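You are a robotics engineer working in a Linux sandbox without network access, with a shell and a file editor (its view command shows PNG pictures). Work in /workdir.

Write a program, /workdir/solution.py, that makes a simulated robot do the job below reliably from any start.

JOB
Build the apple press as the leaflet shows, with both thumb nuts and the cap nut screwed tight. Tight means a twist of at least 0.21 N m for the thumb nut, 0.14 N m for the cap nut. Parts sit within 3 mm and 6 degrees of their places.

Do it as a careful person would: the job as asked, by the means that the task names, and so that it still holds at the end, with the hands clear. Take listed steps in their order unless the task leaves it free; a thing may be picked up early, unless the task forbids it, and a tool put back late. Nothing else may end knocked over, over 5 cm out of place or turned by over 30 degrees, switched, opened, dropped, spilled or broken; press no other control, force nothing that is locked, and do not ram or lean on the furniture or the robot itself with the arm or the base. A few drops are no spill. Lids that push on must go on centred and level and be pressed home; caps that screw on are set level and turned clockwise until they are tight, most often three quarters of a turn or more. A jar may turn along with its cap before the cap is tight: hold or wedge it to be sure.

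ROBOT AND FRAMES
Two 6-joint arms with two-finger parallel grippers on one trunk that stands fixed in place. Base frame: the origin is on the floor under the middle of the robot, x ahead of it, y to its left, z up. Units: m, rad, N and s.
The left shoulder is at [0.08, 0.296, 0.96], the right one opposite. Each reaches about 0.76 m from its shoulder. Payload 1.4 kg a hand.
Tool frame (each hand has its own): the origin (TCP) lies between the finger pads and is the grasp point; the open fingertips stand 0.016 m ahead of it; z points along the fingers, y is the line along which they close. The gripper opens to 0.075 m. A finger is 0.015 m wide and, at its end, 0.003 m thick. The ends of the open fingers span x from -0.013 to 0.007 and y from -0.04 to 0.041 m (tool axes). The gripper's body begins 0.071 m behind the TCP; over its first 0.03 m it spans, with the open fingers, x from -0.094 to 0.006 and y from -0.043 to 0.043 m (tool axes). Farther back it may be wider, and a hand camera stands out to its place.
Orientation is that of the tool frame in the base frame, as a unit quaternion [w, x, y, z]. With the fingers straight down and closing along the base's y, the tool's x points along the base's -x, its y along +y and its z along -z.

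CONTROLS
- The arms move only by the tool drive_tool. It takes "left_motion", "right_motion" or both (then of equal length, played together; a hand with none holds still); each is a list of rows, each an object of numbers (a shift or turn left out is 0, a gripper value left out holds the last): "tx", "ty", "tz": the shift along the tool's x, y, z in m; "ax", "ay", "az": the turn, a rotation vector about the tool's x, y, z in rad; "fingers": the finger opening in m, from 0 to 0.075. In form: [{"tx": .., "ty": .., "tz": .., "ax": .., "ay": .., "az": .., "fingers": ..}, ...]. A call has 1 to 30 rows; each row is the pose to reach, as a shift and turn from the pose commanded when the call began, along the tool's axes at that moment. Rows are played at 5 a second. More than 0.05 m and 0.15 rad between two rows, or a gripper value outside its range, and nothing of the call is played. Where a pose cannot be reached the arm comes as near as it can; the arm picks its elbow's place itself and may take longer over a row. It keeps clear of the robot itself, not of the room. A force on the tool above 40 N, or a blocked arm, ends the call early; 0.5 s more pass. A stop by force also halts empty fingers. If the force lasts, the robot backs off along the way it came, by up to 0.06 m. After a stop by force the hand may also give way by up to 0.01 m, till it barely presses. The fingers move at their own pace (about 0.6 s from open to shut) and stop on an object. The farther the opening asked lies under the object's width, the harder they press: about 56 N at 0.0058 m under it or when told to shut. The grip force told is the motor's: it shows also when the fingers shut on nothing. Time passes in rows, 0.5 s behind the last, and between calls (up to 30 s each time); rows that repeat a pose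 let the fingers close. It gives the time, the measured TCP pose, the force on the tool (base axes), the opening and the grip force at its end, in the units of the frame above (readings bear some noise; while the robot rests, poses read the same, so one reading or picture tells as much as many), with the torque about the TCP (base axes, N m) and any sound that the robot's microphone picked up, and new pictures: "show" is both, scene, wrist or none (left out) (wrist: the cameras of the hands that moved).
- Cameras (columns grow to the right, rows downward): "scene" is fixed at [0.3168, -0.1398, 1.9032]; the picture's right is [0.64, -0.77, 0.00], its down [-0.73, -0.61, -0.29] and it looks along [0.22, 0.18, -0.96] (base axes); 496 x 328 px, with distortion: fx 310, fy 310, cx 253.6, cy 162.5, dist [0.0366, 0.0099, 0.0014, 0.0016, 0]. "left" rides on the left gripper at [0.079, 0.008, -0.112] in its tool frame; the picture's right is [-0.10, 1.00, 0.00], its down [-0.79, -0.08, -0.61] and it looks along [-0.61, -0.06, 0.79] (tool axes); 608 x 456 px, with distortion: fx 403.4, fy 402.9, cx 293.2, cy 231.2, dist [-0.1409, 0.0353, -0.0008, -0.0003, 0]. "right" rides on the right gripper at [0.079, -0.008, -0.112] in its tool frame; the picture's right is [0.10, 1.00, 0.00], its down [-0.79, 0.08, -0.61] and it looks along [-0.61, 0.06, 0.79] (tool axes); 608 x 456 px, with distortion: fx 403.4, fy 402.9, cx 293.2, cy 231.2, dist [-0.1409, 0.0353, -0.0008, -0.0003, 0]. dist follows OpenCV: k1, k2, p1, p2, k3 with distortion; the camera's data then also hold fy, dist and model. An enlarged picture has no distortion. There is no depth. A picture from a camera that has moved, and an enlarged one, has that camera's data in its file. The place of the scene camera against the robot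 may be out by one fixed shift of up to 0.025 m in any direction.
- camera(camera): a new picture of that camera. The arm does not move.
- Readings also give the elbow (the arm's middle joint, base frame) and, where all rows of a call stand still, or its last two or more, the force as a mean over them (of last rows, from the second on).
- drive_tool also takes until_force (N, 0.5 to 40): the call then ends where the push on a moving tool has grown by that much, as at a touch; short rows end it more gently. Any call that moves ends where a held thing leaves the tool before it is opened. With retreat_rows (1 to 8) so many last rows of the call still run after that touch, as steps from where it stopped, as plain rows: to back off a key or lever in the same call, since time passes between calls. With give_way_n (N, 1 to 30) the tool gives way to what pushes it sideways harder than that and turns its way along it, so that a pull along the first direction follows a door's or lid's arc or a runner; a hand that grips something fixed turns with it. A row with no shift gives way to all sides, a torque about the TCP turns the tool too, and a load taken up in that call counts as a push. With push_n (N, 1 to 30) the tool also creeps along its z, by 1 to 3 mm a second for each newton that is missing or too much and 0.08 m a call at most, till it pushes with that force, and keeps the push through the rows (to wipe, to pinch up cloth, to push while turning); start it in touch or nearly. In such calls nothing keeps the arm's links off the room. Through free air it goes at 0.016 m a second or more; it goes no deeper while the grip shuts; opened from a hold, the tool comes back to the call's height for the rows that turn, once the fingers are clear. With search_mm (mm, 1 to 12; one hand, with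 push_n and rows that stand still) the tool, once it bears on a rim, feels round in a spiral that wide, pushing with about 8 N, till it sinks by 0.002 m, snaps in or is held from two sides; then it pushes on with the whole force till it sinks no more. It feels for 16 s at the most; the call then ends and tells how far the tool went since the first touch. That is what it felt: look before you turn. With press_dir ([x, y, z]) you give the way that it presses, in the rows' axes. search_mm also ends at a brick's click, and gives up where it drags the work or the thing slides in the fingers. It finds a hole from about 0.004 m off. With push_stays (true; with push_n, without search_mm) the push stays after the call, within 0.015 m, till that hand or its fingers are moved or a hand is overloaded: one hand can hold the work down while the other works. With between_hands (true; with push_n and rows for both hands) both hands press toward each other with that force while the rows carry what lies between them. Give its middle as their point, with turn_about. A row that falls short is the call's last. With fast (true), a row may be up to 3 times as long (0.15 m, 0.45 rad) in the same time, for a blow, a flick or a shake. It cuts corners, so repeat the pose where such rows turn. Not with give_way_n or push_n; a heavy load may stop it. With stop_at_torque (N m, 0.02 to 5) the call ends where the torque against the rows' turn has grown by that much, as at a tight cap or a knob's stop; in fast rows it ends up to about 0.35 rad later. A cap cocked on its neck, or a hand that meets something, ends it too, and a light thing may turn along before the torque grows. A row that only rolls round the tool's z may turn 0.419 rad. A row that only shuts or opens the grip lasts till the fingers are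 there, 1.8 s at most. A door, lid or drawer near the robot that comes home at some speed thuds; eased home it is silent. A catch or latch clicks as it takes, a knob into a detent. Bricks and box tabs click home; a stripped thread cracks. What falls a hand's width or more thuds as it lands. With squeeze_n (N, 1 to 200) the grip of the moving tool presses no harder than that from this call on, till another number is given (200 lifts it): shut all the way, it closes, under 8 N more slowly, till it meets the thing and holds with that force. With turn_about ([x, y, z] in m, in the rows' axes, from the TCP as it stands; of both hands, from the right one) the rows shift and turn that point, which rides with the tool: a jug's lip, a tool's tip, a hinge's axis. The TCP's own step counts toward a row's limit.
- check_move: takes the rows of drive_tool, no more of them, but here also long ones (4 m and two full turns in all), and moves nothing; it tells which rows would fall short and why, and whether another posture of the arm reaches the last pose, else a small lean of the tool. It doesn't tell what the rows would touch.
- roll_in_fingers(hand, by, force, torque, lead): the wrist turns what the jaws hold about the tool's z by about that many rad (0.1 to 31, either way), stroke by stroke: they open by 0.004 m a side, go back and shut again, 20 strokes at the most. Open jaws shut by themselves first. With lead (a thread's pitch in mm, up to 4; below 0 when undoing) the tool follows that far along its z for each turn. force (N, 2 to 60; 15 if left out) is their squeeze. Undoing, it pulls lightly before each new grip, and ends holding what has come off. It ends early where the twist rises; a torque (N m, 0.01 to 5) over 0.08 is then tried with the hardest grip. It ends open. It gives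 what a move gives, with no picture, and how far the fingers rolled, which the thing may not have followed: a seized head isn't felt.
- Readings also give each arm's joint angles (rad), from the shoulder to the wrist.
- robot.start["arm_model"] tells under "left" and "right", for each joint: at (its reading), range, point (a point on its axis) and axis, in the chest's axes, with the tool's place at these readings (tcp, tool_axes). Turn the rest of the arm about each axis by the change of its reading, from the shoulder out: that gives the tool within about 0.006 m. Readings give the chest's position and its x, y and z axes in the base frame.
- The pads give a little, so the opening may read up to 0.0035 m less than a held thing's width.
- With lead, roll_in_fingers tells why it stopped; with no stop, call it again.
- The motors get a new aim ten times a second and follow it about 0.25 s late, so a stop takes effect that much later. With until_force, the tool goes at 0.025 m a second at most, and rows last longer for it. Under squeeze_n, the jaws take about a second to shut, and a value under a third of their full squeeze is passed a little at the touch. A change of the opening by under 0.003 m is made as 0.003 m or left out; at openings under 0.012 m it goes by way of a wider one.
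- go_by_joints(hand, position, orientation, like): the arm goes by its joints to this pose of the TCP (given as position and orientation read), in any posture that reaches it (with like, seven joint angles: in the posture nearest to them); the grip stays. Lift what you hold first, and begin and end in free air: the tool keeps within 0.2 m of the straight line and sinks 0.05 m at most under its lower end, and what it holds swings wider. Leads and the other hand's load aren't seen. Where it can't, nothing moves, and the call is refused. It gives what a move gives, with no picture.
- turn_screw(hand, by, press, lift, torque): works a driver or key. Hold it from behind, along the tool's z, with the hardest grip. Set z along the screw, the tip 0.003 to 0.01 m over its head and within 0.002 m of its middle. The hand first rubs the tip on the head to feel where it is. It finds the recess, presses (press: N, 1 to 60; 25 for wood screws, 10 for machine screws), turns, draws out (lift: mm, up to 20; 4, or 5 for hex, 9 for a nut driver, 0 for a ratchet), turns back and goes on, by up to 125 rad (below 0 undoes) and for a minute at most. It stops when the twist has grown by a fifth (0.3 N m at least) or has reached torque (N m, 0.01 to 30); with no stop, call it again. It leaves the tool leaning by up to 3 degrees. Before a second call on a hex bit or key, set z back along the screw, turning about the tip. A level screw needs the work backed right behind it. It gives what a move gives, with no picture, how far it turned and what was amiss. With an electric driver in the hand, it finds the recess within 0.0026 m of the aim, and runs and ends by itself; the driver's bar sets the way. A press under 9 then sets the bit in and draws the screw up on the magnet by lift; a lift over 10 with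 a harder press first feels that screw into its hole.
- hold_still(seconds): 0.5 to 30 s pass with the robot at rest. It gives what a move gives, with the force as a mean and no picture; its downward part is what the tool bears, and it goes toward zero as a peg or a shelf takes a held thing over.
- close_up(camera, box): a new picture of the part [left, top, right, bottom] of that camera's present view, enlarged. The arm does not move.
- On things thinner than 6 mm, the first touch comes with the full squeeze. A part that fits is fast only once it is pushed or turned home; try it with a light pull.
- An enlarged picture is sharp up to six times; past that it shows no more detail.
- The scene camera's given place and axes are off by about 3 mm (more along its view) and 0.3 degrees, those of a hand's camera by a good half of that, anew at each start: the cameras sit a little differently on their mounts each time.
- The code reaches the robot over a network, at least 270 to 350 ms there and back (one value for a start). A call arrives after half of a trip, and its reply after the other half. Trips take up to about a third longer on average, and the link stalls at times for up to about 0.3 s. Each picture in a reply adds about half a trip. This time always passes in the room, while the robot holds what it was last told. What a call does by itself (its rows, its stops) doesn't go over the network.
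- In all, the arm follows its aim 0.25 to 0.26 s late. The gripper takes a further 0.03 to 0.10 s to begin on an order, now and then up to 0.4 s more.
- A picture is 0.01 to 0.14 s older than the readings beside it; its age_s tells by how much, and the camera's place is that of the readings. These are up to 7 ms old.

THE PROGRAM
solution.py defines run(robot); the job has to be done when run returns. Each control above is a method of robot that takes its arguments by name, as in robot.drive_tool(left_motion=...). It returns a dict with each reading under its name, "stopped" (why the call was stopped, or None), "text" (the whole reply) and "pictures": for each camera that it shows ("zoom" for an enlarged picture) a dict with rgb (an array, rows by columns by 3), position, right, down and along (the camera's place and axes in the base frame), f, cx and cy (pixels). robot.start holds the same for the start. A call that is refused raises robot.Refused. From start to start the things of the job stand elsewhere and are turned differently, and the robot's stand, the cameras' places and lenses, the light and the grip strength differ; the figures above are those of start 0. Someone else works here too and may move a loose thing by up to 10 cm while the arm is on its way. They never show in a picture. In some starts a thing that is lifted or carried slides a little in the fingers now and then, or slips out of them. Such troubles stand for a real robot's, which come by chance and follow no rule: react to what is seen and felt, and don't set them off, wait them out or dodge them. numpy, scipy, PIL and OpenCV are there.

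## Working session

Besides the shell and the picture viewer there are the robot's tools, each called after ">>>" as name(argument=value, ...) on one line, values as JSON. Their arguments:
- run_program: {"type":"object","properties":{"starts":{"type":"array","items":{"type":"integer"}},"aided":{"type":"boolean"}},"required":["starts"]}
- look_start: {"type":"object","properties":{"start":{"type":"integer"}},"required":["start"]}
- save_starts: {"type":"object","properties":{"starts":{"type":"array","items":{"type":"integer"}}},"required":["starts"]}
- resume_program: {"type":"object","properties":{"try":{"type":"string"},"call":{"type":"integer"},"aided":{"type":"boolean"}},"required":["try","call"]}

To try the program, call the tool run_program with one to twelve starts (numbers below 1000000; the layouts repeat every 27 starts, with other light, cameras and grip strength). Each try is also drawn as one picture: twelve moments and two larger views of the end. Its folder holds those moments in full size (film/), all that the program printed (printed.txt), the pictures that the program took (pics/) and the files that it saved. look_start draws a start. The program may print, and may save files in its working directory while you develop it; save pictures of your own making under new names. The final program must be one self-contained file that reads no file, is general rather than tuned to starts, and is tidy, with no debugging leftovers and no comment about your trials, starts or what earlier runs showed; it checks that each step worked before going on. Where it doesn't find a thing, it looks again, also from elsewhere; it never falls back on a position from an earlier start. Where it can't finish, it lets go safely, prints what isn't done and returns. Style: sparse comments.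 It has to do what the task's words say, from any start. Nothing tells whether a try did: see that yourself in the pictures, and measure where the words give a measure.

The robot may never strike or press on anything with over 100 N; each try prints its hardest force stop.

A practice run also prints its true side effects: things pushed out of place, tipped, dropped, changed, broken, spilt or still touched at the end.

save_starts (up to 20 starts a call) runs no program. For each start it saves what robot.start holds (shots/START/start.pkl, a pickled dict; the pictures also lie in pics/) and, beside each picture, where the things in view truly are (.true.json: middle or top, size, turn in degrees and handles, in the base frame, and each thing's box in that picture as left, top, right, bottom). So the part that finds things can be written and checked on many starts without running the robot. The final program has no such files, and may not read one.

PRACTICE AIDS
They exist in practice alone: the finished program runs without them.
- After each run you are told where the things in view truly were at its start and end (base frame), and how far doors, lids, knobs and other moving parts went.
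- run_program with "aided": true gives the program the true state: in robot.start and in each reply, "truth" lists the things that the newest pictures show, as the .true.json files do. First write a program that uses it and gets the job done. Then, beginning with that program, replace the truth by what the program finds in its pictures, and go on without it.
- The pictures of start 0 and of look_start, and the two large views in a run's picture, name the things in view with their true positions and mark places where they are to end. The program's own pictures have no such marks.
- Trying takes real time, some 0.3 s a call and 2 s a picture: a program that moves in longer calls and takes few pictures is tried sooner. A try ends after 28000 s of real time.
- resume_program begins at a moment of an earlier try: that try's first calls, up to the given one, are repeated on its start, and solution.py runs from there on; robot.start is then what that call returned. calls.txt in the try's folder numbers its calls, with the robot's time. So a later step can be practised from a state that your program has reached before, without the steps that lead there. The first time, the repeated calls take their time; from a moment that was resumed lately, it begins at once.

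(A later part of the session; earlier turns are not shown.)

```bash
cd /workdir && cat src/b_shapes.py src/c_parts.py
```

```text
# ---------------------------------------------------------------- shapes

def ngon(r, n=12, x=0.0, y=0.0, phase=0.0):
    a = phase + np.arange(n) * 2 * np.pi / n
    return np.c_[x + r * np.cos(a), y + r * np.sin(a)]


def octagon(half):
    return ngon(half / np.cos(np.pi / 8), 8, phase=np.pi / 8)


def rect(hx, hy, x=0.0, y=0.0):
    return np.array([[x + hx, y + hy], [x - hx, y + hy], [x - hx, y - hy], [x + hx, y - hy]], float)


def level(outline, z):
    return np.c_[outline, np.full(len(outline), z)]


def turned(outline, a):
    return outline @ turn([0, 0, a])[:2, :2].T


class Shape:
    """The edges and convex solids of a thing, given in mm and kept in m."""

    def __init__(self):
        self.lines, self.circles, self.cones, self.tori, self.hulls = [], [], [], [], []

    def edge(self, a, b):
        self.lines.append(np.array([a, b], float) * MM)

    def loop(self, outline, z):
        P = level(outline, z)
        for a, b in zip(P, np.roll(P, -1, 0)):
            self.edge(a, b)

    def circle(self, r, z, x=0.0, y=0.0):
        self.circles.append(np.array([x, y, z, r]) * MM)

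    def solid(self, *corners):
        self.hulls.append(np.vstack(corners) * MM)

    def prism(self, outline, z0, z1, top=None, ends=(0, 1), ribs=True):
        top = outline if top is None else top
        self.solid(level(outline, z0), level(top, z1))
        for end in ends:
            self.loop((outline, top)[end], (z0, z1)[end])
        if ribs:
            for a, b in zip(level(outline, z0), level(top, z1)):
                self.edge(a, b)

    def cylinder(self, r, z0, z1, x=0.0, y=0.0, ends=(0, 1), solid=True):
        self.cones.append(np.array([x, y, z0, z1, r]) * MM)
        if solid:
            self.solid(level(ngon(r, 16, x, y), z0), level(ngon(r, 16, x, y), z1))
        for end in ends:
            self.circle(r, (z0, z1)[end], x, y)

    def tube(self, outer, inner, z0, z1, skip=()):
        for k in range(len(outer)):
            if k not in skip:
                piece = np.array([outer[k - 1], outer[k], inner[k], inner[k - 1]])
                self.solid(level(piece, z0), level(piece, z1))

    def done(self):
        self.lines = np.array(self.lines).reshape(-1, 2, 3)
        self.circles = np.array(self.circles).reshape(-1, 4)
        hulls = [ConvexHull(H) for H in self.hulls]
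        faces = [np.unique(np.round(H.equations, 7), axis=0) for H in hulls]
        self.faces = np.array([np.resize(F, (max(map(len, faces)), 4)) for F in faces])
        self.low = np.array([H.min(0) for H in self.hulls])
        self.high = np.array([H.max(0) for H in self.hulls])
        self.corners = np.vstack(self.hulls)
        self.centre = (self.low.min(0) + self.high.max(0)) / 2
        self.radius = norm(self.corners - self.centre).max()
        self._triangles = np.vstack([H.points[H.simplices] for H in hulls])
        self._skins = {}
        return self

    def skin(self, step):
        """Points spread over the surface."""
        if step not in self._skins:
            points = []
            for a, b, c in self._triangles:
                n = int(max(norm(b - a), norm(c - a), norm(c - b)) / (0.7 * step)) + 1
                i, j = np.triu_indices(n + 1)
                points.append(a + np.outer(i, b - a) / n + np.outer(j - i, c - a) / n)
            P = np.vstack([self.corners] + points)
            keep = np.unique(np.round(P / step).astype(int) @ [1, 1 << 10, 1 << 20], return_index=True)[1]
            self._skins[step] = np.vstack([np.unique(self.corners, axis=0), P[keep[keep >= len(self.corners)]]])
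        return self._skins[step]

    def outline(self, eye, step):
        """Points and directions along every edge and silhouette."""
        lines = [self.lines]
        for x, y, z0, z1, r in self.cones:
            d = np.hypot(eye[0] - x, eye[1] - y)
            if d > r:
                for side in (-1, 1):
                    a = np.arctan2(eye[1] - y, eye[0] - x) + side * np.arccos(r / d)
                    lines.append([[[x + r * np.cos(a), y + r * np.sin(a), z] for z in (z0, z1)]])
        lines = np.vstack(lines)
        along = lines[:, 1] - lines[:, 0]
        i, t = self._divide(norm(along), step)
        P, D = [lines[i, 0] + t[:, None] * along[i]], [along[i] / norm(along[i])[:, None]]
        i, t = self._divide(2 * np.pi * self.circles[:, 3], step)
        out = np.c_[np.cos(2 * np.pi * t), np.sin(2 * np.pi * t), 0 * t]
        P.append(self.circles[i, :3] + self.circles[i, 3:] * out)
        D.append(np.cross(UP, out))
        for R, r, z in self.tori:
            out = level(ngon(1, int(2 * np.pi * R / step) + 1), 0)
            core = R * out + z * UP
            across, height = ((eye - core) * out).sum(1), eye[2] - z
            for side in (-1, 1):
                b = np.arctan2(height, across) + side * np.arccos(np.minimum(r / np.hypot(height, across), 1))
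                P.append(core + r * (np.cos(b)[:, None] * out + np.sin(b)[:, None] * UP))
                D.append(np.cross(UP, out))
        return np.vstack(P), np.vstack(D)

    @staticmethod
    def _divide(lengths, step):
        n = (lengths / step + 0.7).astype(int)
        i = np.repeat(np.arange(len(n)), n)
        return i, (np.arange(len(i)) - (np.cumsum(n) - n)[i] + 0.5) / n[i]

    def hides(self, P, eye, grow=-0.3 * MM):
        """Which of the points lie behind this shape, seen from the eye."""
        V = eye - P
        C = (self.low + self.high) / 2 - eye
        nearest = np.clip(-(V @ C.T) / (V * V).sum(1)[:, None], 0, 1)
        gap = (C * C).sum(1) + 2 * nearest * (V @ C.T) + nearest ** 2 * (V * V).sum(1)[:, None]
        i, k = np.nonzero(gap < (norm(self.high - self.low) / 2 + abs(grow)) ** 2)
        F = self.faces[k]
        a = np.einsum('nfc,nc->nf', F[..., :3], P[i]) + F[..., 3] - grow
        b = np.einsum('nfc,nc->nf', F[..., :3], V[i])
        b[np.abs(b) < 1e-9] = 1e-9
        enter = np.where(b < 0, -a / b, 0).max(1, initial=0)
        leave = np.where(b > 0, -a / b, 1).min(1, initial=1)
        hidden = np.zeros(len(P), bool)
        hidden[i[enter < leave]] = True
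        return hidden

    def distance(self, P, radii, cap):
        """The least distance of the spheres from this shape, up to the cap."""
        near = norm(np.maximum(np.maximum(self.low.min(0) - P, P - self.high.max(0)), 0)) < cap + radii
        P, radii = P[near], radii[near]
        box = norm(np.maximum(np.maximum(self.low - P[:, None], P[:, None] - self.high), 0))
        i, k = np.nonzero(box < cap + radii[:, None])
        F = self.faces[k]
        d = (np.einsum('nfc,nc->nf', F[..., :3], P[i]) + F[..., 3]).max(1, initial=-1)
        return (np.where(d > 0, np.maximum(d, box[i, k]), d) - radii[i]).min(initial=cap)


def stand_shape(floor=39.8, rim=53.5, under=33.1, R=83.7, boss=45.4, boss_z=57.3, top=42.9, top_z=61.2, post=98.5,
                post_r=7.95, shoulder=185, stud=4.8, tip=212, spout=111.5, ear_x=113.2, ear_z=47.6):
    s = Shape()
    s.cylinder(R, under, rim, solid=False)
    s.solid(level(ngon(R, 16), under), level(ngon(R, 16), floor))
    s.tube(ngon(R, 24), ngon(R - 2.7, 24), floor, rim, skip=(18, 19))
    s.prism(octagon(boss), floor, boss_z)
    s.prism(octagon(boss), boss_z, top_z, octagon(top), ends=(1,), ribs=False)
    for r, n in ((0, 1), (10.5, 6), (21, 12), (31.5, 18)):
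        for x, y in ngon(r, n):
            s.circle(1.85, top_z, x, y)
    for side in (-1, 1):
        s.cylinder(post_r, ear_z, shoulder, side * post, ends=(1,))
        s.cylinder(stud, shoulder, tip - 1.5, side * post, ends=())
        s.circle(stud - 1.2, tip, side * post)
        s.prism(rect((ear_x - R) / 2, 15.5, side * (ear_x + R) / 2), 33.6, ear_z)
    s.prism(rect(13, (spout - R) / 2, 0, -(spout + R) / 2), under, 47, ends=(0,))
    for k in range(4):
        leg = np.array([[80, -8.4, 31], [116, -8.4, 4], [116, 8.4, 4], [80, 8.4, 31]])
        leg = apply(flat(yaw=(k + 0.5) * np.pi / 2), leg)
        for i in range(3):
            s.edge(leg[i], leg[i + 1])
        s.solid(leg, leg - [0, 0, 4])
    return s.done()


def ring_shape(out=67.55, inn=46.75, h=19.8, wall=2.7, pw=18.2):
    s = Shape()
    s.tube(octagon(out), octagon(inn), 0, h)
    for half in (out, inn):
        s.loop(octagon(half), 0)
        s.loop(octagon(half), h)
    for k in range(8):
        s.loop(turned(rect((out - inn) / 2 - wall, pw, (out + inn) / 2), k * np.pi / 4), h)
    return s.done()


def stave_shape(t=6.9, w=17.45, sh=94.5, tt=3.5, ch=106.3, ct=1.3, cw=15.3, h=110, z0=0.0, c=1.0):
    s = Shape()
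    s.prism(rect(t, w), z0 + c, sh, ends=(1,))
    s.loop(rect(t - c, w - c), z0)
    s.prism(rect(tt, w), sh, ch, ends=(1,))
    s.prism(rect(tt, w), ch, h, rect(ct, cw), ends=(1,), ribs=False)
    return s.done()


def hoop_shape(out=64.15, inn=61.35, h=25.7):
    s = Shape()
    s.tube(octagon(out), octagon(inn), 0, h)
    for half in (out, inn):
        s.loop(octagon(half), 0)
        s.loop(octagon(half), h)
    return s.done()


def plate_shape(R=47.4, h=12.4, stem=13.15, cr=12.65, top=67.2):
    s = Shape()
    s.cylinder(R, 0, h)
    s.cylinder(stem, h, top - 1, ends=())
    s.circle(cr, top)
    return s.done()


def beam_shape(L=115.1, w=15, h=16.9, hole=98.5, hr=5.8, hub=20.1, hub0=-0.7, hub1=19.3, sr=7.9, s0=-36, s1=48,
               sq=5, sq1=61, st=4, top=71.2):
    s = Shape()
    s.prism(rect(L, w), 0, h)
    for side in (-1, 1):
        s.circle(hr, h, side * hole)
    s.cylinder(hub, hub0, hub1)
    s.cylinder(sr, s0, s1, ends=())
    s.prism(rect(sq, sq), s1, sq1, ends=(1,))
    s.cylinder(st, sq1, top - 1, ends=())
    s.circle(st - 1.2, top)
    return s.done()


def wheel_shape(R=49.3, r=5.6, z=6.6, hub=16, h=13.6, sq=5.5, sw=4.1):
    s = Shape()
    s.tori.append((R * MM, r * MM, z * MM))
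    s.tube(ngon(R + 0.75 * r, 16), ngon(R - 0.65 * r, 16), z - 0.65 * r, z + 0.65 * r)
    s.cylinder(hub, 0, h - 0.5)
    s.loop(rect(sq, sq), h)
    for k in range(4):
        spoke = turned(rect((R - r - hub) / 2 - 1, sw, (R - r + hub) / 2), k * np.pi / 2)
        s.edge(*level(spoke[:2], z))
        s.edge(*level(spoke[2:], z))
        s.solid(level(spoke, z - 1), level(spoke, z + 0.2))
    return s.done()


def nut_shape(neck=10.8, R=14.75, z0=5.5, z1=16, top=14.1, h=17, hole=5.3):
    s = Shape()
    s.cylinder(neck, 0, z0, ends=(0,))
    s.cylinder(R, z0, z1, ends=(0,))
    s.circle(top, h)
    s.circle(hole, h)
    return s.done()


def cap_shape(neck=10.1, R=13.1, z0=5.1, z1=16.5, r2=12.6, z2=17.1, r3=10.1, z3=20):
    s = Shape()
    s.cylinder(neck, 0, z0, ends=(0,))
    s.cylinder(R, z0, z1, ends=(0,))
    s.circle(r2, z2)
    s.circle(r3, z3)
    s.solid(level(ngon(11), z1), level(ngon(r3 - 0.5), z3 - 0.3), level(ngon(4), 22.5))
    return s.done()


def rack_shape(L=99.5, w=63, h=10, ox=13.3, oy=23.6, ix=8.8, iy=19.3, top=26.3):
    s = Shape()
    s.prism(rect(L, w), 0, h)
    for x, y in SLOTS / MM:
        s.prism(rect(ox, oy, x, y), h, top, ends=(1,), ribs=False)
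        s.loop(rect(ix, iy, x, y), top)
    return s.done()


def rest_shape(L=79.5, w=27, h=12, x=66.2, cx=7.8, cy=23.3, top=57.5):
    s = Shape()
    s.prism(rect(L, w), 0, h)
    for side in (-1, 1):
        s.prism(rect(cx, cy, side * x), h, top)
    return s.done()


def hand_shape(opening):
    s = Shape()
    for side in (-1, 1):
        def finger(*P):
            return (np.array(P, float) + [0, opening / 2, 0]) * [1, side, 1]
        tip, heel, tip_back = (7.4, -0.8, 11.4), (-4.4, -0.8, 11.4), (7.4, 2.1, 11.4)
        knee, root, root_back = (8.2, 6.3, -15.4), (8.6, 1.6, -48), (8.6, 19.6, -48)
        for a, b in ((tip, root), (tip_back, knee), (knee, root_back), (heel, (-39.9, 1, -27)), (tip, heel)):
            s.edge(*finger(a, b))
        waist = (knee, (8.2, 1, -15.4), (-29, 0, -15.4), (-29, 4.3, -15.4))
        s.solid(finger(tip, heel, tip_back, (-4.4, 2.1, 11.4), (1.5, 0, 15.5), (-2, 0, 15.5), *waist))
        s.solid(finger(root, root_back, (-60, 1, -48), (-60, 19.6, -48), *waist))
        s.solid(finger(*level(rect(51.5, 10.5, -42.5, 10.5), -48), *level(rect(51.5, 13, -42.5, 13), -66)))
    s.solid(level(rect(51, 45, -43), -58), level(rect(51, 45, -43), -85))
    return s.done()


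SLOTS = np.array([[x, y] for y in (-35, 35) for x in (-75, -25, 25, 75)]) * MM
```

```bash
cd /workdir && cat src/d_vision.py src/e_world.py src/g_see.py
```

```text
# ---------------------------------------------------------------- pictures

def camera_pose(picture):
    u, _, v = np.linalg.svd(np.c_[picture['right'], picture['down'], picture['along']])
    return pose(u @ v, picture['position'])


def edge_maps(image):
    """Edge strength for each of eight directions, less the clutter around it."""
    gx, gy = cv2.Sobel(image, -1, 1, 0, scale=1 / 8), cv2.Sobel(image, -1, 0, 1, scale=1 / 8)
    add = np.ones((1, 3), np.float32)
    xx, xy, yy = (cv2.transform(g, add) for g in (gx * gx, gx * gy, gy * gy))
    total = xx + yy + 1e-6
    strength, c2, s2 = total / (total + 25), (xx - yy) / total, 2 * xy / total
    maps = []
    for a in np.arange(8) * np.pi / 4:
        share = (1 + float(np.cos(a)) * c2 + float(np.sin(a)) * s2) / 2
        share *= share
        e = cv2.GaussianBlur(strength * share * share, (0, 0), 0.8)
        maps.append(e - 0.7 * cv2.blur(e, (11, 11)))
    return np.array(maps)


def direction_bins(normals):
    return np.round(np.arctan2(normals[:, 1], normals[:, 0]) / (np.pi / 8)).astype(int) % 8


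class Lens:
    def __init__(self, picture):
        self.size = np.array(picture['rgb'].shape[1::-1])
        self.f = np.array([picture['f'], picture.get('fy', picture['f'])])
        self.c = np.array([picture['cx'], picture['cy']]) - 0.5
        self.dist = np.array(picture.get('dist', np.zeros(5)), float)

    def pixels(self, C):
        z = np.maximum(C[..., 2], 1e-3)
        x, y = C[..., 0] / z, C[..., 1] / z
        k1, k2, p1, p2, k3 = self.dist
        r2 = np.minimum(x * x + y * y, 1.5)
        g = 1 + r2 * (k1 + r2 * (k2 + r2 * k3))
        return np.stack([x * g + 2 * p1 * x * y + p2 * (r2 + 2 * x * x),
                         y * g + p1 * (r2 + 2 * y * y) + 2 * p2 * x * y], -1) * self.f + self.c

    def inside(self, uv, border=3):
        return ((uv > border) & (uv < self.size - 1 - border)).all(-1)


class View(Lens):
    """A picture, and what stood between its camera and the work when it was taken."""

    def __init__(self, picture, camera):
        super().__init__(picture)
        self.camera, self.rgb = camera, picture['rgb']
        self.image = cv2.GaussianBlur(np.sqrt(self.rgb.astype(np.float32) + 4) * 16, (0, 0), 0.7)
        self._maps = {}

    def maps(self, shrink):
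        if shrink not in self._maps:
            image = self.image
            if shrink > 1:
                image = cv2.resize(cv2.GaussianBlur(image, (0, 0), 0.4 * shrink), None, fx=1 / shrink, fy=1 / shrink)
            self._maps[shrink] = edge_maps(image)
        return self._maps[shrink]

    def peaks(self, uv, normals, reach):
        """Places and strengths of the edges that cross each normal."""
        steps = np.arange(-reach - 2, reach + 3)
        profile = 0
        for side in (-1.5, 0, 1.5):
            at = (uv + side * normals[:, ::-1] * [-1, 1])[:, None] + normals[:, None] * steps[:, None]
            at = at.astype(np.float32)
            profile += cv2.remap(self.image, at[..., 0], at[..., 1], cv2.INTER_LINEAR,
                                 borderMode=cv2.BORDER_REPLICATE) / 3
        slope = norm(profile[:, 2:] - profile[:, :-2]) / 2
        a, b, c = slope[:, :-2], slope[:, 1:-1], slope[:, 2:]
        top = (b > a) & (b >= c) & (b > 1.2)
        place = steps[2:-2] + np.where(top, 0.5 * (a - c) / np.minimum(a - 2 * b + c, -1e-6), 0)
        return place, np.where(top, b * b / (b * b + 16), 0)


class Match:
    """Fits a shape to a view, from a pose T in the camera's frame with covariance S."""

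    def __init__(self, view, shape, T, S, screens):
        self.view, self.shape, self.screens = view, shape, screens
        self.prior, self.T, self.S = T, T, S
        self.quality, self.count, self.share, self.surprise = 0.0, 0, 0.0, 0.0
        self.information = None

    def sample(self, spacing):
        eye = inv(self.T)[:3, 3]
        self.scale = self.view.f[0] / norm(eye - self.shape.centre)
        P, D = self.shape.outline(eye, spacing / self.scale)
        C = apply(self.T, P)
        inside = self.view.inside(self.view.pixels(C)) & (C[:, 2] > 0.02)
        keep = np.flatnonzero(inside)[::inside.sum() // 900 + 1]
        facing = keep[~self.shape.hides(P[keep], eye)]
        keep = facing[~self.screens(C[facing])]
        self.P, self.D, self.count = P[keep], D[keep], len(keep)
        self.share = inside.mean() * len(keep) / max(len(facing), 1)
        return self.count >= 12

    def linearise(self):
        """Pixels, their normals, and how the pixels move with the pose."""
        C, R = apply(self.T, self.P), self.T[:3, :3]
        uv = self.view.pixels(C)
        G = np.stack([self.view.pixels(C + 1e-5 * axis) - uv for axis in R.T], -1) / 1e-5
        along = np.einsum('nuc,nc->nu', G, self.D)
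        normals = along[:, ::-1] * [1, -1] / (norm(along)[:, None] + 1e-9)
        return uv, normals, np.concatenate([G, np.cross(self.P[:, None], G)], -1)

    def search(self):
        """Beam search through the likely poses, from coarse edge maps to fine ones."""
        rng = np.random.default_rng(0)
        root = np.linalg.cholesky(self.S + 1e-14 * np.eye(6))
        J = self.linearise()[2].reshape(-1, 6) @ root
        _, blur, axes = np.linalg.svd(J / np.sqrt(self.count), full_matrices=False)
        if blur[0] < 1.5:
            return True
        root = root @ axes.T
        shrink = int(2 ** np.clip(np.floor(np.log2(blur[0] / 3)), 0, 3))
        beam = best = np.zeros(6)
        width = np.full(6, 1.4)
        for shrink in [s for s in (8, 4, 2, 1) for _ in range(2) if s <= shrink]:
            pick = slice(None, None, self.count // 200 + 1)
            uv, normals, J = (a[pick] for a in self.linearise())
            beam = np.atleast_2d(beam)
            trials = beam[np.arange(2500) % len(beam)] + width * (blur > 0.4) * rng.standard_normal((2500, 6))
            trials[:len(beam)] = beam
            maps = self.view.maps(shrink)
            shifts = ((trials - best) @ root.T).astype(np.float32)
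            x, y = (np.clip((uv[:, k] + 0.5 + shifts @ J[:, k].T.astype(np.float32)) / shrink, 0,
                            maps.shape[2 - k] - 1).astype(int) for k in (0, 1))
            score = maps[direction_bins(normals), y, x].mean(1) - 0.002 * (trials ** 2).sum(1)
            beam = trials[np.argsort(-score)[:25]]
            best, width = beam[0], np.minimum(0.9 * shrink / np.maximum(blur, 1e-6), 0.7)
            self.T = self.prior @ exp(root @ best)
        return self.sample(5)

    def run(self):
        if not self.sample(5) or not self.search():
            return self
        # Three more unknowns take up how much the thing is wider, deeper or taller than its model.
        stiffness = np.linalg.inv(self.S + 1e-14 * np.eye(6))
        priors = block_diag(stiffness, np.eye(3) / (0.2 * MM) ** 2)
        for width in (2.0, 1.4, 1.0, 0.8):
            uv, normals, J = self.linearise()
            J = np.einsum('nu,nuc->nc', normals, J)
            J = np.c_[J, J[:, :3] * np.tanh((self.P - self.shape.centre) / (3 * MM))]
            place, strength = self.view.peaks(uv, normals, int(3 * width + 1))
            strength *= self.view.inside(uv)[:, None]
            # Errors along one edge go together, so many points count as few.
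            noise = (0.3 ** 2 + (0.12 * MM * self.scale) ** 2) * max(self.count / 25, 1)
            offset, step = np.r_[log(inv(self.prior) @ self.T), 0, 0, 0], np.zeros(9)
            for _ in range(6):
                w = strength * np.exp(-0.5 * ((place - (J @ step)[:, None]) / width) ** 2)
                total = w.sum(1)
                target, weight = (w * place).sum(1) / (total + 1e-9), total / (total + 0.15)
                H = (J.T * weight) @ J / noise
                step = np.linalg.solve(H + priors, J.T @ (weight * target) / noise - priors @ offset)
            self.T = self.T @ exp(step[:6])
        self.information = H[:6, :6] - H[:6, 6:] @ np.linalg.solve((H + priors)[6:, 6:], H[6:, :6])
        offset = log(inv(self.prior) @ self.T)
        self.quality, self.surprise = weight.mean(), np.sqrt(offset @ stiffness @ offset)
        return self


# ---------------------------------------------------------------- the estimate

class Frame:
    """A pose on its parent (or in the room) whose error is part of the filter."""

    def __init__(self, world, parent, T, S):
        self.world, self.parent, self.rel = world, parent, T
        self.states = world.add(self, S)

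    @property
    def T(self):
        return self.parent.T @ self.rel if self.parent else self.rel

    def jacobian(self):
        J = np.zeros((6, len(self.world.P)))
        if self.parent:
            J = adjoint(inv(self.rel)) @ self.parent.jacobian()
        J[:, self.states] += np.eye(6)
        return J

    def correct(self, dx):
        self.rel = self.rel @ exp(dx)

    def loosen(self, S):
        self.world.P[self.states, self.states] += S

    def put(self, parent, T, S):
        """Forgets the pose and starts from a new one."""
        self.parent, self.rel = parent, T
        self.world.P[self.states] = self.world.P[:, self.states] = 0
        self.loosen(S)

    def attach(self, parent):
        """Keeps the pose, but from now on rides on another parent."""
        rel = inv(parent.T) @ self.T if parent else self.T
        J, P = self.jacobian(), self.world.P
        if parent:
            J -= adjoint(inv(rel)) @ parent.jacobian()
        P[self.states] = J @ P
        P[:, self.states] = P @ J.T
        self.parent, self.rel = parent, rel

    def relative(self, base):
        """The pose in another frame, and its Jacobian."""
        T = inv(base.T) @ self.T
        return T, self.jacobian() - adjoint(inv(T)) @ base.jacobian()


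class Body(Frame):
    def __init__(self, world, name, shape, parent, T, S):
        super().__init__(world, parent, T, S)
        self.name, self.shape = name, shape


class World:
    def __init__(self):
        self.P, self.frames = np.zeros((0, 0)), []
        self.bodies, self.arms = [], []

    def add(self, frame, S):
        n = len(self.P)
        self.P = np.pad(self.P, (0, len(S)))
        self.P[n:, n:] = S
        self.frames.append(frame)
        return slice(n, len(self.P))

    def correct(self, dx):
        for frame in self.frames:
            frame.correct(dx[frame.states])

    def screens(self, camera, body, at=None):
        """A test for points, in the camera's frame, that something other than the body hides."""
        eye = inv(camera.T if at is None else at)
        hands = [arm.hand for arm in self.arms if at is None or arm.camera is not camera]
        solids = [(b.shape, inv(eye @ b.T)) for b in self.bodies + hands if b is not body]
        balls = [arm.balls() for arm in self.arms if arm.camera is not camera]
        centres, radii = apply(eye, np.vstack([b[0] for b in balls])), np.concatenate([b[1] for b in balls])

        def blocked(C, centres, radii):
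            t = np.clip(C @ centres.T / (C * C).sum(1)[:, None], 0, 1)
            return norm(t[..., None] * C[:, None] - centres) < radii

        def test(C):
            hidden = blocked(C, centres, radii).any(1)
            for shape, T in solids:
                near = blocked(C, apply(inv(T), shape.centre)[None], shape.radius)[:, 0]
                i = np.flatnonzero(near & ~hidden)
                if len(i):
                    hidden[i] = shape.hides(apply(T, C[i]), T[:3, 3], 0.2 * MM)
            return hidden
        return test

    def match(self, view, body):
        T, A = body.relative(view.camera)
        return Match(view, body.shape, T, A @ self.P @ A.T, self.screens(view.camera, body)).run()

    def accept(self, match, body):
        """Iterated Kalman update with the pose that the match has found."""
        camera, dx = match.view.camera, np.zeros(len(self.P))
        for _ in range(3 if norm(log(inv(match.prior) @ match.T)[3:]) > 0.5 * DEG else 1):
            T, A = body.relative(camera)
            PA = self.P @ A.T
            S = A @ PA + 1e-14 * np.eye(6)
            new = PA @ np.linalg.solve(S, log(inv(T) @ match.T) + A @ dx)
            self.correct(new - dx)
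            dx = new
        self.P -= PA @ np.linalg.solve(np.eye(6) + match.information @ S, match.information) @ PA.T
        self.P = (self.P + self.P.T) / 2

    def observe(self, view, body, least=0.5):
        match = self.match(view, body)
        match.good = match.quality > least and match.surprise < 6
        if match.good:
            self.accept(match, body)
        return match


# ---------------------------------------------------------------- looking

class Eyes:
    """Takes pictures and folds what they show into the estimate."""

    def __init__(self, world, robot):
        self.world, self.robot = world, robot
        picture = robot.start['pictures']['scene']
        self.scene = Frame(world, None, camera_pose(picture), spread(13, 13, 0.35, 0.35))
        self.scene.name, self.scene.lens = 'scene', Lens(picture)

    def shoot(self, camera, points=None, border=15):
        """A picture, enlarged as far as the points still fit in."""
        lens, picture = camera.lens, None
        if points is not None:
            uv = np.clip(lens.pixels(apply(inv(camera.T), np.array(points))), 0, lens.size)
            share = np.clip(((np.ptp(uv, axis=0) + 2 * border) / lens.size).max(), 0.22, 1)
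            if share < 0.85:
                size = share * lens.size
                corner = np.clip((uv.min(0) + uv.max(0) - size) / 2, 1, lens.size - size - 1)
                box = [int(round(c)) for c in np.r_[corner, corner + size]]
                picture = self.robot.close_up(camera=camera.name, box=box)['pictures']['zoom']
        picture = picture or self.robot.camera(camera=camera.name)['pictures'][camera.name]
        arm = camera.parent
        if arm:
            arm.take_pose(camera_pose(picture) @ inv(arm.mount))
            arm.forget(0.02)
        return View(picture, camera)

    def look(self, camera, bodies, points=None, border=15):
        view = self.shoot(camera, points, border)
        return [self.world.observe(view, body) for body in bodies]


def viewpoint(arm, target, distance, heading, steep, roll=0.0):
    """The tool pose from which the camera has the target in front of the fingers."""
    sight = leaning((0, 0, 0), heading, steep)[:3, 2]
    T = pose(turn(roll * sight)) @ leaning((0, 0, 0), heading, steep - 25 * DEG)
    return moved(T, target - distance * sight - apply(T, arm.mount[:3, 3]))


def go_and_see(arm, target, distance, steep, swing=0.0, roll=0.0, fingers=None):
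    """Moves the camera to the free viewpoint nearest to the one asked for (angles in degrees)."""
    ahead = np.arctan2(*(target - arm.linkage.foot)[1::-1])
    choices = sorted(product((0, 0.04, -0.03, 0.08, 0.13), (0, 7, -7, 15, -15, 25, -25, 35), (0, 15, -15, 30, -30)),
                     key=lambda c: (c[0] / 0.04) ** 2 + (c[1] / 10) ** 2 + (c[2] / 15) ** 2)
    tries = 0
    for far, lean, aside in choices:
        q, room = arm.solve(viewpoint(arm, target, distance + far, ahead + (swing + aside) * DEG,
                                      (steep + lean) * DEG, roll * DEG))
        if room > 0.15 and tries < 5 and arm.clearance(q, fingers) > 0.02 and arm.apart(q, fingers) > ELBOW_ROOM:
            path, tries = arm.route(q, max(fingers or 0, arm.width)), tries + 1
            if path is not None:
                return arm.follow(path, fingers)
    raise Setback('no free viewpoint')


def stand_by(arm, points):
    """Takes the idle arm to where its camera sees most of the points, across the other camera's view."""
    target, camera = points.mean(0), arm.camera
    ahead, other = (np.arctan2(*(target - p)[1::-1]) for p in (arm.linkage.foot, arm.other.camera.T[:3, 3]))

    def worth(q):
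        if arm.apart(q) < ELBOW_ROOM + 0.02:
            return -np.inf
        T = arm.place(q) @ camera.rel
        C, sight = apply(inv(T), points), target - T[:3, 3]
        seen = camera.lens.inside(camera.lens.pixels(C), 40) & ~arm.world.screens(camera, None, T)(C)
        seen &= ~arm.hand.shape.hides(apply(camera.rel, C), camera.rel[:3, 3], 8 * MM)
        across = abs(np.sin(np.arctan2(sight[1], sight[0]) - other)) * norm(sight[:2]) / norm(sight)
        return seen.mean() * (1.5 + across) - 1.2 * norm(sight)

    choices = [arm.solve(viewpoint(arm, target, distance, ahead + swing * DEG, steep * DEG))
               for distance, steep, swing in product((0.33, 0.42), (35, 48, 60, 70), (-40, -20, 0, 20, 40))]
    choices = sorted(((worth(q), q) for q, room in choices if room > 0.15), key=lambda choice: -choice[0])
    present = worth(arm.angles)
    note('  stand by', round(present, 2), [round(c[0], 2) for c in choices[:4]])  # dev
    for value, q in choices[:12]:
        if value < present + 0.2:
            break
        path = arm.route(q) if arm.clearance(q) > 0.02 else None
        if path is not None:
            arm.follow(path)
            break


def corners(body):
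    return apply(body.T, body.shape.corners)
```

```bash
cd /workdir && cat src/h_find.py src/i_plan.py; cat go.sh build.sh dev/steps.py dev/wrap.py dev/ed.py
```

```text
# ---------------------------------------------------------------- finding the parts

class Kind:
    """A sort of part: the heights and yaws by which it is sought, where it may lie, and its tint."""

    def __init__(self, name, shape, levels=(), yaws=(0,), area=None, tint=None, mass=0.0, foot=0.0):
        self.name, self.shape, self.area, self.tint, self.mass = name, shape, area, tint, mass
        self.levels, self.yaws, self.foot = np.array(levels) * MM, np.array(yaws) * DEG, foot * MM


def loaded_rack():
    s = rack_shape()
    stave = stave_shape()
    s.lines, s.circles = list(s.lines), []
    for x, y in SLOTS:
        s.lines += list(stave.lines + [x, y, 10 * MM])
        s.hulls += [H + [x, y, 10 * MM] for H in stave.hulls]
    return s.done()


LEFT, RIGHT = (0.27, 0.87, 0.0, 0.52), (0.27, 0.85, -0.61, 0.08)
GREY, WARM, RED = (-0.4, 0.3), (0.1, 3), (0.4, 3)
STAND = Kind('stand', stand_shape(), (53.5, 61.2, 47.6), range(-135, -44, 6), (0.4, 0.78, -0.2, 0.2))
FULL_RACK = Kind('rack', loaded_rack(), (10, 104.5, 116.3), range(-135, -44, 3), LEFT, WARM)
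BEAM = Kind('beam', beam_shape(), (0, 16.9), range(-180, 0, 3), LEFT, RED, 0.4, 51.7)
RING = Kind('ring', ring_shape(), (20,), range(0, 45, 5), RIGHT, GREY, 0.18)
HOOP = Kind('hoop', hoop_shape(), (0, 25.6), range(0, 45, 5), RIGHT, GREY, 0.1)
PLATE = Kind('plate', plate_shape(), (12.4, 67.2), [0], RIGHT, WARM, 0.1)
WHEEL = Kind('wheel', wheel_shape(), (6.6, 13.1), range(0, 90, 9), RIGHT, GREY, 0.15)
NUT = Kind('thumb nut', nut_shape(), (17,), [0], RIGHT, WARM, 0.04)
CAP = Kind('cap nut', cap_shape(), (5.1, 17.1, 20), [0], RIGHT, GREY, 0.04)
STAVE = Kind('stave', stave_shape(), mass=0.04, foot=10)
RACK, REST = Kind('rack', rack_shape()), Kind('rest', rest_shape())


def proposals(view, kind, area, count, mask):
    """Likely poses on the table, found in the picture as if seen from straight above."""
    cell = (1.2 if kind.shape.radius < 0.03 else 2) * MM
    P, D = kind.shape.outline(UP * 100, 2.5 * cell)
    pad = int(norm(P[:, :2]).max() / cell) + 2
    nx, ny = int((area[1] - area[0]) / cell), int((area[3] - area[2]) / cell)
    x, y = np.meshgrid(area[0] + np.arange(-pad, nx + pad) * cell, area[2] + np.arange(-pad, ny + pad) * cell)
    score, total = np.zeros((len(kind.yaws), ny, nx), np.float32), 0
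    for z in kind.levels:
        C = apply(inv(view.camera.T), np.dstack([x, y, np.full_like(x, TABLE + kind.foot + z)]))
        u, v = view.pixels(C).astype(np.float32).transpose(2, 0, 1)
        maps = edge_maps(cv2.remap(view.image, u, v, cv2.INTER_LINEAR, borderMode=cv2.BORDER_REPLICATE))
        maps *= cv2.remap(mask, u, v, cv2.INTER_NEAREST)
        i = np.flatnonzero((np.abs(P[:, 2] - z) < 0.6 * MM) & (np.abs(D[:, 2]) < 0.1))
        i = i[::len(i) // 110 + 1]
        total += len(i)
        for layer, yaw in zip(score, kind.yaws):
            cells = np.round(turned(P[i, :2], yaw) / cell).astype(int) + pad
            for (u, v), k in zip(cells, direction_bins(turned(D[i, :2], yaw + np.pi / 2))):
                layer += maps[k, v:v + ny, u:u + nx]
    best, found = score.max(0) / total, []
    while len(found) < count and best.max() > 0.07:
        v, u = np.unravel_index(best.argmax(), best.shape)
        found.append(flat(area[0] + u * cell, area[2] + v * cell, TABLE + kind.foot, kind.yaws[score[:, v, u].argmax()]))
        note('  proposal', kind.name, round(float(best.max()), 2), found[-1][:2, 3])  # dev
        cv2.circle(best, (int(u), int(v)), int(0.012 / cell), -1e3, -1)
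    return found


def warmth(match):
    """How much redder than blue a matched thing is, compared with the picture as a whole."""
    view, P = match.view, match.shape.skin(4 * MM)
    P = P[::len(P) // 400 + 1]
    C = apply(match.T, P[~match.shape.hides(P, inv(match.T)[:3, 3], -0.5 * MM)])
    around = apply(match.T, level(ngon(1.3 * norm(P[:, :2]).max() + 0.008, 40), P[:, 2].min()))
    tints = []
    for points in (C, around):
        uv = np.clip(view.pixels(points[~match.screens(points)]), 0, view.size - 1).astype(int)
        colours = np.log(view.rgb[uv[:, 1], uv[:, 0]] + 4.0)
        tints.append(np.median(colours[:, 0] - colours[:, 2]) if len(uv) else 0)
    return tints[0] - tints[1]


class Finder:
    def __init__(self, world, eyes):
        self.world, self.eyes = world, eyes
        self.probe = Body(world, 'probe', None, None, pose(), np.zeros((6, 6)))

    def add(self, kind, parent, T, S):
        body = Body(self.world, kind.name, kind.shape, parent, T, S)
        body.kind, body.mass = kind, kind.mass
        self.world.bodies.append(body)
        return body

    def unexplained(self, view):
        """A mask of the pixels that show none of the things already known."""
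        mask = np.ones(view.size[::-1], np.uint8)
        for body in self.world.bodies + [arm.hand for arm in self.world.arms]:
            T = inv(view.camera.T) @ body.T
            for C in [apply(T, H) for H in body.shape.hulls]:
                if C[:, 2].min() > 0.01:
                    cv2.fillConvexPoly(mask, cv2.convexHull(np.int32(view.pixels(C))), 0)
        return cv2.erode(mask, np.ones((5, 5)), borderValue=0)

    def spot(self, view, kind, area=None):
        """Seeks a part in a view and checks it in an enlarged picture; gives its pose and covariance."""
        probe = self.probe
        probe.name, probe.shape = kind.name + '?', kind.shape
        S = spread(4, 0.3 + 20 * kind.foot, 0.05, 3 if len(kind.yaws) > 1 else 0.01)
        for T in proposals(view, kind, area or kind.area, 3, self.unexplained(view)):
            probe.put(None, T, S)
            match = self.world.match(view, probe)
            if match.quality < 0.52 or match.share < 0.55 or not self.stands_free(probe):
                continue
            probe.put(None, grounded(view.camera.T @ match.T, T[2, 3]), S)
            match = self.world.match(self.eyes.shoot(view.camera, corners(probe), 25), probe)
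            note('  check', kind.name, f'q={match.quality:.2f} s={match.surprise:.1f} share={match.share:.2f}', match.count >= 12 and round(warmth(match), 2))  # dev
            if match.quality > 0.6 and match.surprise < 6 and (not kind.tint or kind.tint[0] < warmth(match) < kind.tint[1]):
                return grounded(view.camera.T @ match.T, T[2, 3]), S, match.view
        return None

    def stands_free(self, probe):
        P = apply(probe.T, probe.shape.skin(7 * MM))
        return all(body.shape.distance(apply(inv(body.T), P), np.zeros(len(P)), 0.01) > -3 * MM
                   and norm(body.T[:3, 3] - probe.T[:3, 3]) > 0.018
                   for body in self.world.bodies if body.kind is not REST)

    def discover(self, view, kind):
        found = self.spot(view, kind)
        if found:
            body = self.add(kind, None, *found[:2])
            self.world.observe(found[2], body)
            return body
        return None


def grounded(T, z):
    return flat(T[0, 3], T[1, 3], z, yaw_of(T))


# ---------------------------------------------------------------- choosing grips

PAD = np.array([-1, 0, 7]) * MM
PITCHES = np.arange(10, 72, 7.5) * DEG
STANDOFF = 0.035


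class Grip:
    """A way to hold a part: the pads' middle in its frame (mm), the hand's lean and the width."""

    def __init__(self, point, heading, pitch, width, spare, cost=0.0, round=False, slack=4):
        self.point, self.heading, self.pitch, self.round = np.array(point) * MM, heading, pitch, round
        self.T = leaning(self.point, heading, pitch) @ pose(p=-PAD)
        self.width, self.opening, self.loose = width * MM, (width + 2 * spare) * MM, max(width + 2 * slack, 12.5) * MM
        self.cost = cost + ((pitch - 20 * DEG) / (35 * DEG)) ** 2


def wall_grips(radius, z, width):
    return [Grip((*ngon(radius, 8)[k], z), k * np.pi / 4 + side * np.pi / 2, pitch, width, 9)
            for k in range(8) for side in (-1, 1) for pitch in PITCHES]


def round_grips(z, width, spare, count=24, phase=0.0):
    return [Grip((0, 0, z), phase + k * 2 * np.pi / count, pitch, width, spare, round=True)
            for k in range(count) for pitch in PITCHES]


def stave_grips():
    grips = []
    for k, pitch in product(range(4), PITCHES):
        ahead = np.array([np.cos(k * np.pi / 2), np.sin(k * np.pi / 2)])
        ways = ((0, 87, 14, 0), (5, 87, 14, 0.2), (0, 104, 7, 0.8)) if k % 2 else ((0, 93, 34.8, 0), (0, 101, 34.8, 0.5))
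        grips += [Grip((*(shift * ahead), z), k * np.pi / 2, pitch, width, 6, cost, slack=2.5)
                  for shift, z, width, cost in ways]
    return grips


def strain(arm, T, rise):
    """How awkward a pose and the one above it are for the arm; infinite if out of reach."""
    q, room = arm.solve(T)
    if room > 0.08:
        room = min(room, arm.solve(moved(T, rise * UP))[1] + 0.04)
    if room < 0.08:
        return np.inf
    return 3 * max(1 - room / 0.5, 0) ** 2 + ((q[4] - np.pi / 2) / 1.1) ** 2 + (q[5] / 2.2) ** 2


def crowding(arm, T, rise, opening, body):
    """How near the open hand comes to other things at a pose and above it."""
    gap = 1.0
    for height in (0, rise / 3, rise):
        gap = min(gap, arm.clearance(arm.solve(moved(T, height * UP))[0], opening, [body], 6 * MM, held=()))
        if gap < 0.8 * MM:
            return np.inf
    return 4 * (1 - gap / (6 * MM)) ** 2


class Task:
    """Where a part goes, in its parent's frame, and how: heights over the seat are in mm."""

    def __init__(self, arm, bodies, grips, parent, seats, entry, release=0.0, force=0.0, lift=30, marks=(),
                 play=spread(0.6, 1, 1, 1)):
        self.arm, self.bodies, self.grips, self.parent, self.seats = arm, bodies, grips, parent, seats
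        self.entry, self.release, self.force, self.lift = entry * MM, release * MM, force, lift * MM
        self.marks, self.play = list(marks) + [parent], play

    def frame(self):
        return self.parent.T if self.parent else pose()

    def choices(self, grip):
        return [(0.0, seat) for seat in self.seats]

    def liking(self, body):
        return 0.0

    def placings(self, grip, G):
        for cost, seat in self.choices(grip):
            T = self.frame() @ flat(z=self.release) @ seat @ G
            cost += strain(self.arm, T, self.entry - self.release + 0.015)
            if cost < np.inf:
                yield cost, seat, T

    def plan(self):
        """The best part, grip and seat, by the ease of both picking and placing."""
        arm, options, picks, places = self.arm, [], {}, {}
        for grip in self.grips:
            costs = [(strain(arm, body.T @ grip.T, max(self.lift, STANDOFF)) + self.liking(body), body)
                     for body in self.bodies]
            costs = [c for c in costs if c[0] < np.inf]
            for i, (cost, seat, T) in enumerate(self.placings(grip, grip.T) if costs else ()):
                options += [(grip.cost + cost + pick, body, grip, seat, i, T) for pick, body in costs]
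        best = np.inf, None
        for cost, body, grip, seat, i, T in sorted(options, key=lambda option: option[0]):
            if cost >= best[0]:
                break
            if (body, grip) not in picks:
                P = apply(grip.T, hand(grip.loose).skin(4 * MM))
                fits = body.shape.distance(P, np.zeros(len(P)), 2 * MM) > 0.8 * MM
                picks[body, grip] = crowding(arm, body.T @ grip.T, STANDOFF, grip.opening, body) if fits else np.inf
            cost += picks[body, grip]
            if cost < best[0]:
                if (grip, i) not in places:
                    places[grip, i] = crowding(arm, T, self.entry - self.release + 0.015, grip.loose, body)
                if cost + places[grip, i] < best[0]:
                    best = cost + places[grip, i], (body, grip, seat)
        if not best[1]:
            raise Setback(f'no grip for the {self.bodies[0].name}')
        self.cost = best[0]
        return best[1]


class StaveTask(Task):
    def liking(self, body):
        """The far ones go first, since only the near ones can be had from the side."""
        return 25 * (0.55 - norm((body.T[:3, 3] - self.arm.linkage.foot)[:2]))


class ScrewTask(Task):
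    """The hand is set down at the start of the longest stroke that it can make round the stud."""

    def __init__(self, *args, **options):
        super().__init__(*args, **options)
        self.strokes = {}

    def tool(self, grip, heading, height):
        centre = (self.frame() @ self.seats[0])[:3, 3]
        return leaning(centre + (grip.point[2] + height) * UP, heading, grip.pitch) @ pose(p=-PAD)

    def stroke(self, grip):
        if grip.pitch not in self.strokes:
            arm = self.arm
            ahead = np.arctan2(*(self.tool(grip, 0, 0)[:3, 3] - arm.linkage.foot)[1::-1])

            def free(heading):
                T = self.tool(grip, heading, 0)
                return (strain(arm, T, self.entry + 0.015) < 3.2
                        and arm.clearance(arm.solve(T)[0], grip.loose, self.bodies, 0.011, held=()) > 1.5 * MM
                        and arm.clearance(arm.solve(moved(T, 0.012 * UP))[0], grip.loose, self.bodies, 0.011, held=()) > 0.009)
            headings = ahead + np.arange(-70, 71, 10) * DEG
            good = np.flatnonzero([free(heading) for heading in headings])
            run = max(np.split(good, np.flatnonzero(np.diff(good) > 1) + 1), key=len)
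            self.strokes[grip.pitch] = headings[run[[-1, 0]]] if len(run) > 3 else None
        return self.strokes[grip.pitch]

    def choices(self, grip):
        if self.stroke(grip) is None:
            return []
        first, last = self.stroke(grip)
        seat = self.frame() @ self.seats[0]
        return [(5 / (first - last), self.seats[0] @ flat(yaw=first - grip.heading - yaw_of(seat)))]


SPOUT = np.array([0, -103, 44])


def trail(start, goal):
    """The stand's poses while its spout is drawn straight to the goal; it follows like a trailer."""
    spout, tail = apply(start, SPOUT * MM)[:2], apply(start, np.array([0, 0.13, 0]))[:2]
    length, poses = norm(spout - tail), []
    for point in np.linspace(spout, goal, int(norm(goal - spout) / 0.012) + 2):
        back = (tail - point) / norm(tail - point)
        tail = point + length * back
        poses.append(flat(*(point - SPOUT[1] * MM * back), TABLE, np.arctan2(-back[0], back[1])))
    return poses


def remoteness(T):
    """How badly a place suits the work on the stand."""
    return (max(T[0, 3] - 0.495, 0) / 0.03) ** 2 + (T[1, 3] / 0.035) ** 2 + (wrap(yaw_of(T) + 86 * DEG) / (18 * DEG)) ** 2


def plan_haul(world, stand, ignore=()):
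    """The arm, grip and path that bring the stand nearest to where both arms work well."""
    skin, best = stand.shape.skin(9 * MM), (remoteness(stand.T) - 1.0, None)
    others = [body for body in world.bodies if body is not stand and body not in ignore]
    paths = [trail(stand.T, np.array(goal)) for goal in product(np.arange(0.39, 0.52, 0.01), np.arange(-0.06, 0.065, 0.015))]
    for poses in sorted(paths, key=lambda poses: remoteness(poses[-1])):
        cost = remoteness(poses[-1])
        if cost >= best[0]:
            break
        gaps = [min(body.shape.distance(apply(inv(body.T) @ T, skin), np.zeros(len(skin)), 0.025) for body in others)
                for T in poses[::-2] + poses[:1]]
        if min(gaps) < min(0.012, gaps[-1] - MM):
            continue
        cost += 1.5 * (1 - gaps[0] / 0.025) ** 2
        for arm, pitch in product(world.arms, PITCHES[2:5]):
            grip = Grip(SPOUT, np.pi / 2, pitch, 27, 7)
            total = cost + 0.1 * grip.cost + 0.3 * max(strain(arm, T @ grip.T, STANDOFF) for T in (poses[0], poses[-1]))
            if total < best[0] and all(arm.clearance(arm.solve(T @ grip.T)[0], grip.opening, [stand, *ignore], 0.012) > 0.01
                                       for T in poses[::-2]):
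                best = total, (arm, grip, poses)
    return best[1]
#!/bin/bash
# go.sh UNTIL [RUN STEPNAME]: development build that stops after a step, optionally resuming after one
cd /workdir
if [ -n "$2" ]; then CK=$(ls /workdir/runs/$2*/ck_*_$3.pkl | head -1); echo $CK; else CK=""; fi
echo -e "\nUNTIL = '$1'\nRESUME = '$CK'" > tmp/cfg.py
./build.sh tmp/cfg.py dev/steps.py $4
#!/bin/bash
# build.sh [extra files]: development build; build.sh final: the program alone
cd /workdir
if [ "$1" = final ]; then cat src/*.py | grep -v '# dev$' > solution.py; else (echo "__name__='sol'"; cat src/*.py "$@" dev/wrap.py) > solution.py; fi
python -c "import ast;ast.parse(open('/workdir/solution.py').read())"


def run(robot):
    if 'arm_model' in robot.start and not RESUME:
        job = Job(robot)
    else:
        job = pickle.load(open(RESUME, 'rb'))
        robot.n = int(RESUME.split('ck_')[1][:4])
    for name, step in job.steps()[job.progress:]:
        tell('STEP', name)
        job.attempt(step)
        job.progress += 1
        checkpoint(job, name)
        if name == UNTIL:
            break


# ---- development only
import pickle, time, sys, types, traceback
np.set_printoptions(precision=3, suppress=True, linewidth=170)
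_m = types.ModuleType('sol'); _m.__dict__.update(globals()); sys.modules['sol'] = _m
LOG = []
class Recorder:
    def __init__(self, robot):
        self.__dict__.update(robot=robot, start=robot.start, Refused=robot.Refused, n=0, t=0, truth={})
        LOG.append(('start', {}, self.pack(robot.start), 0))
    def pack(self, r):
        return {k: (v if k != 'pictures' else {c: {a: (b if a != 'rgb' else cv2.imencode('.png', b, [16, 1])[1]) for a, b in p.items()} for c, p in v.items()}) for k, v in r.items()}
    def __getattr__(self, name):
        def call(**kw):
            t = time.time()
            try: r = getattr(self.robot, name)(**kw)
            except self.Refused as e:
                self.n += 1; LOG.append((name, kw, {'refused': str(e)}, 0)); print('REFUSED', name, e); raise
            self.n += 1; self.t = r.get('time_s', self.t)
            LOG.append((name, kw, self.pack(r), time.time() - t))
            extra = [l for l in r['text'].split('\n') if not l.startswith(('left', 'right', 'time_s', 'chest', 'truth'))] if name not in ('camera', 'close_up') else []
            if r.get('stopped') or extra: note(f'  {name}:', r.get('stopped'), '|'.join(extra)[:300])
            return r
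        return call
    def __reduce__(self): return (_same_robot, ())
def _same_robot(): return _m.ROBOT
_m._same_robot = _same_robot; _m.Recorder = Recorder
NOTES = sys.stdout if 'Fake' in sys.modules['__main__'].__dict__ or 'glob' in sys.modules['__main__'].__dict__ else open('notes.txt', 'w')
def note(*a): print(f'[{_m.ROBOT.n}] {_m.ROBOT.t:.0f}s', *a, flush=True, file=sys.stdout if NOTES.name != 'notes.txt' else NOTES)
def tell(*a): note(*a); print(f'[{_m.ROBOT.n}] {_m.ROBOT.t:.0f}s', *a, flush=True)
def mmdeg(T): return np.round(log(T) / np.r_[[MM] * 3, [DEG] * 3], 1).tolist()
def checkpoint(obj, name):
    pickle.dump(obj, open(f'ck_{_m.ROBOT.n:04d}_{name}.pkl', 'wb'))
_NAMED = {k: v for k, v in globals().items() if isinstance(v, Kind)}
def _named(k): return _NAMED[k]
def _shape(k): return hand(k * MM) if isinstance(k, int) else _NAMED[k].shape
_m._named, _m._shape = _named, _shape
Kind.__reduce__ = lambda self: (_named, ([k for k, v in _NAMED.items() if v is self][0],))
Shape.__reduce__ = lambda self: (_shape, (([k for k, v in _NAMED.items() if v.shape is self] + [k for k, v in HANDS.items() if v is self])[0],))
MOVES = []
_follow = Arm.follow
def follow(self, path, *a, **k):
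    q0 = self.angles.copy(); r = _follow(self, path, *a, **k)
    MOVES.append(dict(n=_m.ROBOT.n, side=self.side, q0=q0, path=np.array(path), cmd=self.command.copy(), q=self.q.copy(), ang=self.angles, drive=self.drive.copy(), fr=self.friction.copy(), bias=self.bias.copy(), held=self.held and self.held.name, free=k.get('free', True), miss=log(inv(self.place(path[-1])) @ self.T), dp=self.T[:3, 3] - self.place(path[-1])[:3, 3]))
    return r
Arm.follow = follow
_observe = World.observe
HOOK = None; SEEN = []
def observe(self, view, body, *a, **k):
    t = time.process_time(); m = _observe(self, view, body, *a, **k)
    if m.count >= 12: note(f'  see {view.camera.name} f{view.f[0]:.0f} {body.name}: n={m.count} q={m.quality:.2f} s={m.surprise:.1f}', 'ok' if m.good else 'BAD', mmdeg(inv(m.prior) @ m.T), f'{time.process_time() - t:.2f}s')
    a = view.camera.parent
    SEEN.append(dict(n=_m.ROBOT.n, cam=view.camera.name, body=body.name, id=body.states.start, good=m.good, q=m.quality, s=m.surprise, count=m.count, T=m.T, prior=m.prior, S=m.S, info=m.information,
                     camT=view.camera.T.copy(), all=[(b.kind, b.T.copy(), b is body) for b in self.bodies], hands=[(x.hand.shape, x.T.copy()) for x in self.arms],
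                     joints=a and a.q.copy(), play=a and a.play.copy(), drive=a and a.drive.copy(), held=a and a.held and a.held.name))
    if HOOK: HOOK(self, view, body, m)
    return m
World.observe = observe
_run = run
def run(robot):
    _m.ROBOT = Recorder(robot)
    try:
        _run(_m.ROBOT)
    finally:
        if type(robot).__name__ != 'Fake': pickle.dump((LOG, MOVES), open('log.pkl', 'wb')); pickle.dump(SEEN, open('seen.pkl', 'wb'))
def edit(p,*pairs):
    p='/workdir/'+p; s=open(p).read()
    for a,b in pairs:
        assert s.count(a)==1,(p,s.count(a),a)
        s=s.replace(a,b)
    open(p,'w').write(s)
```

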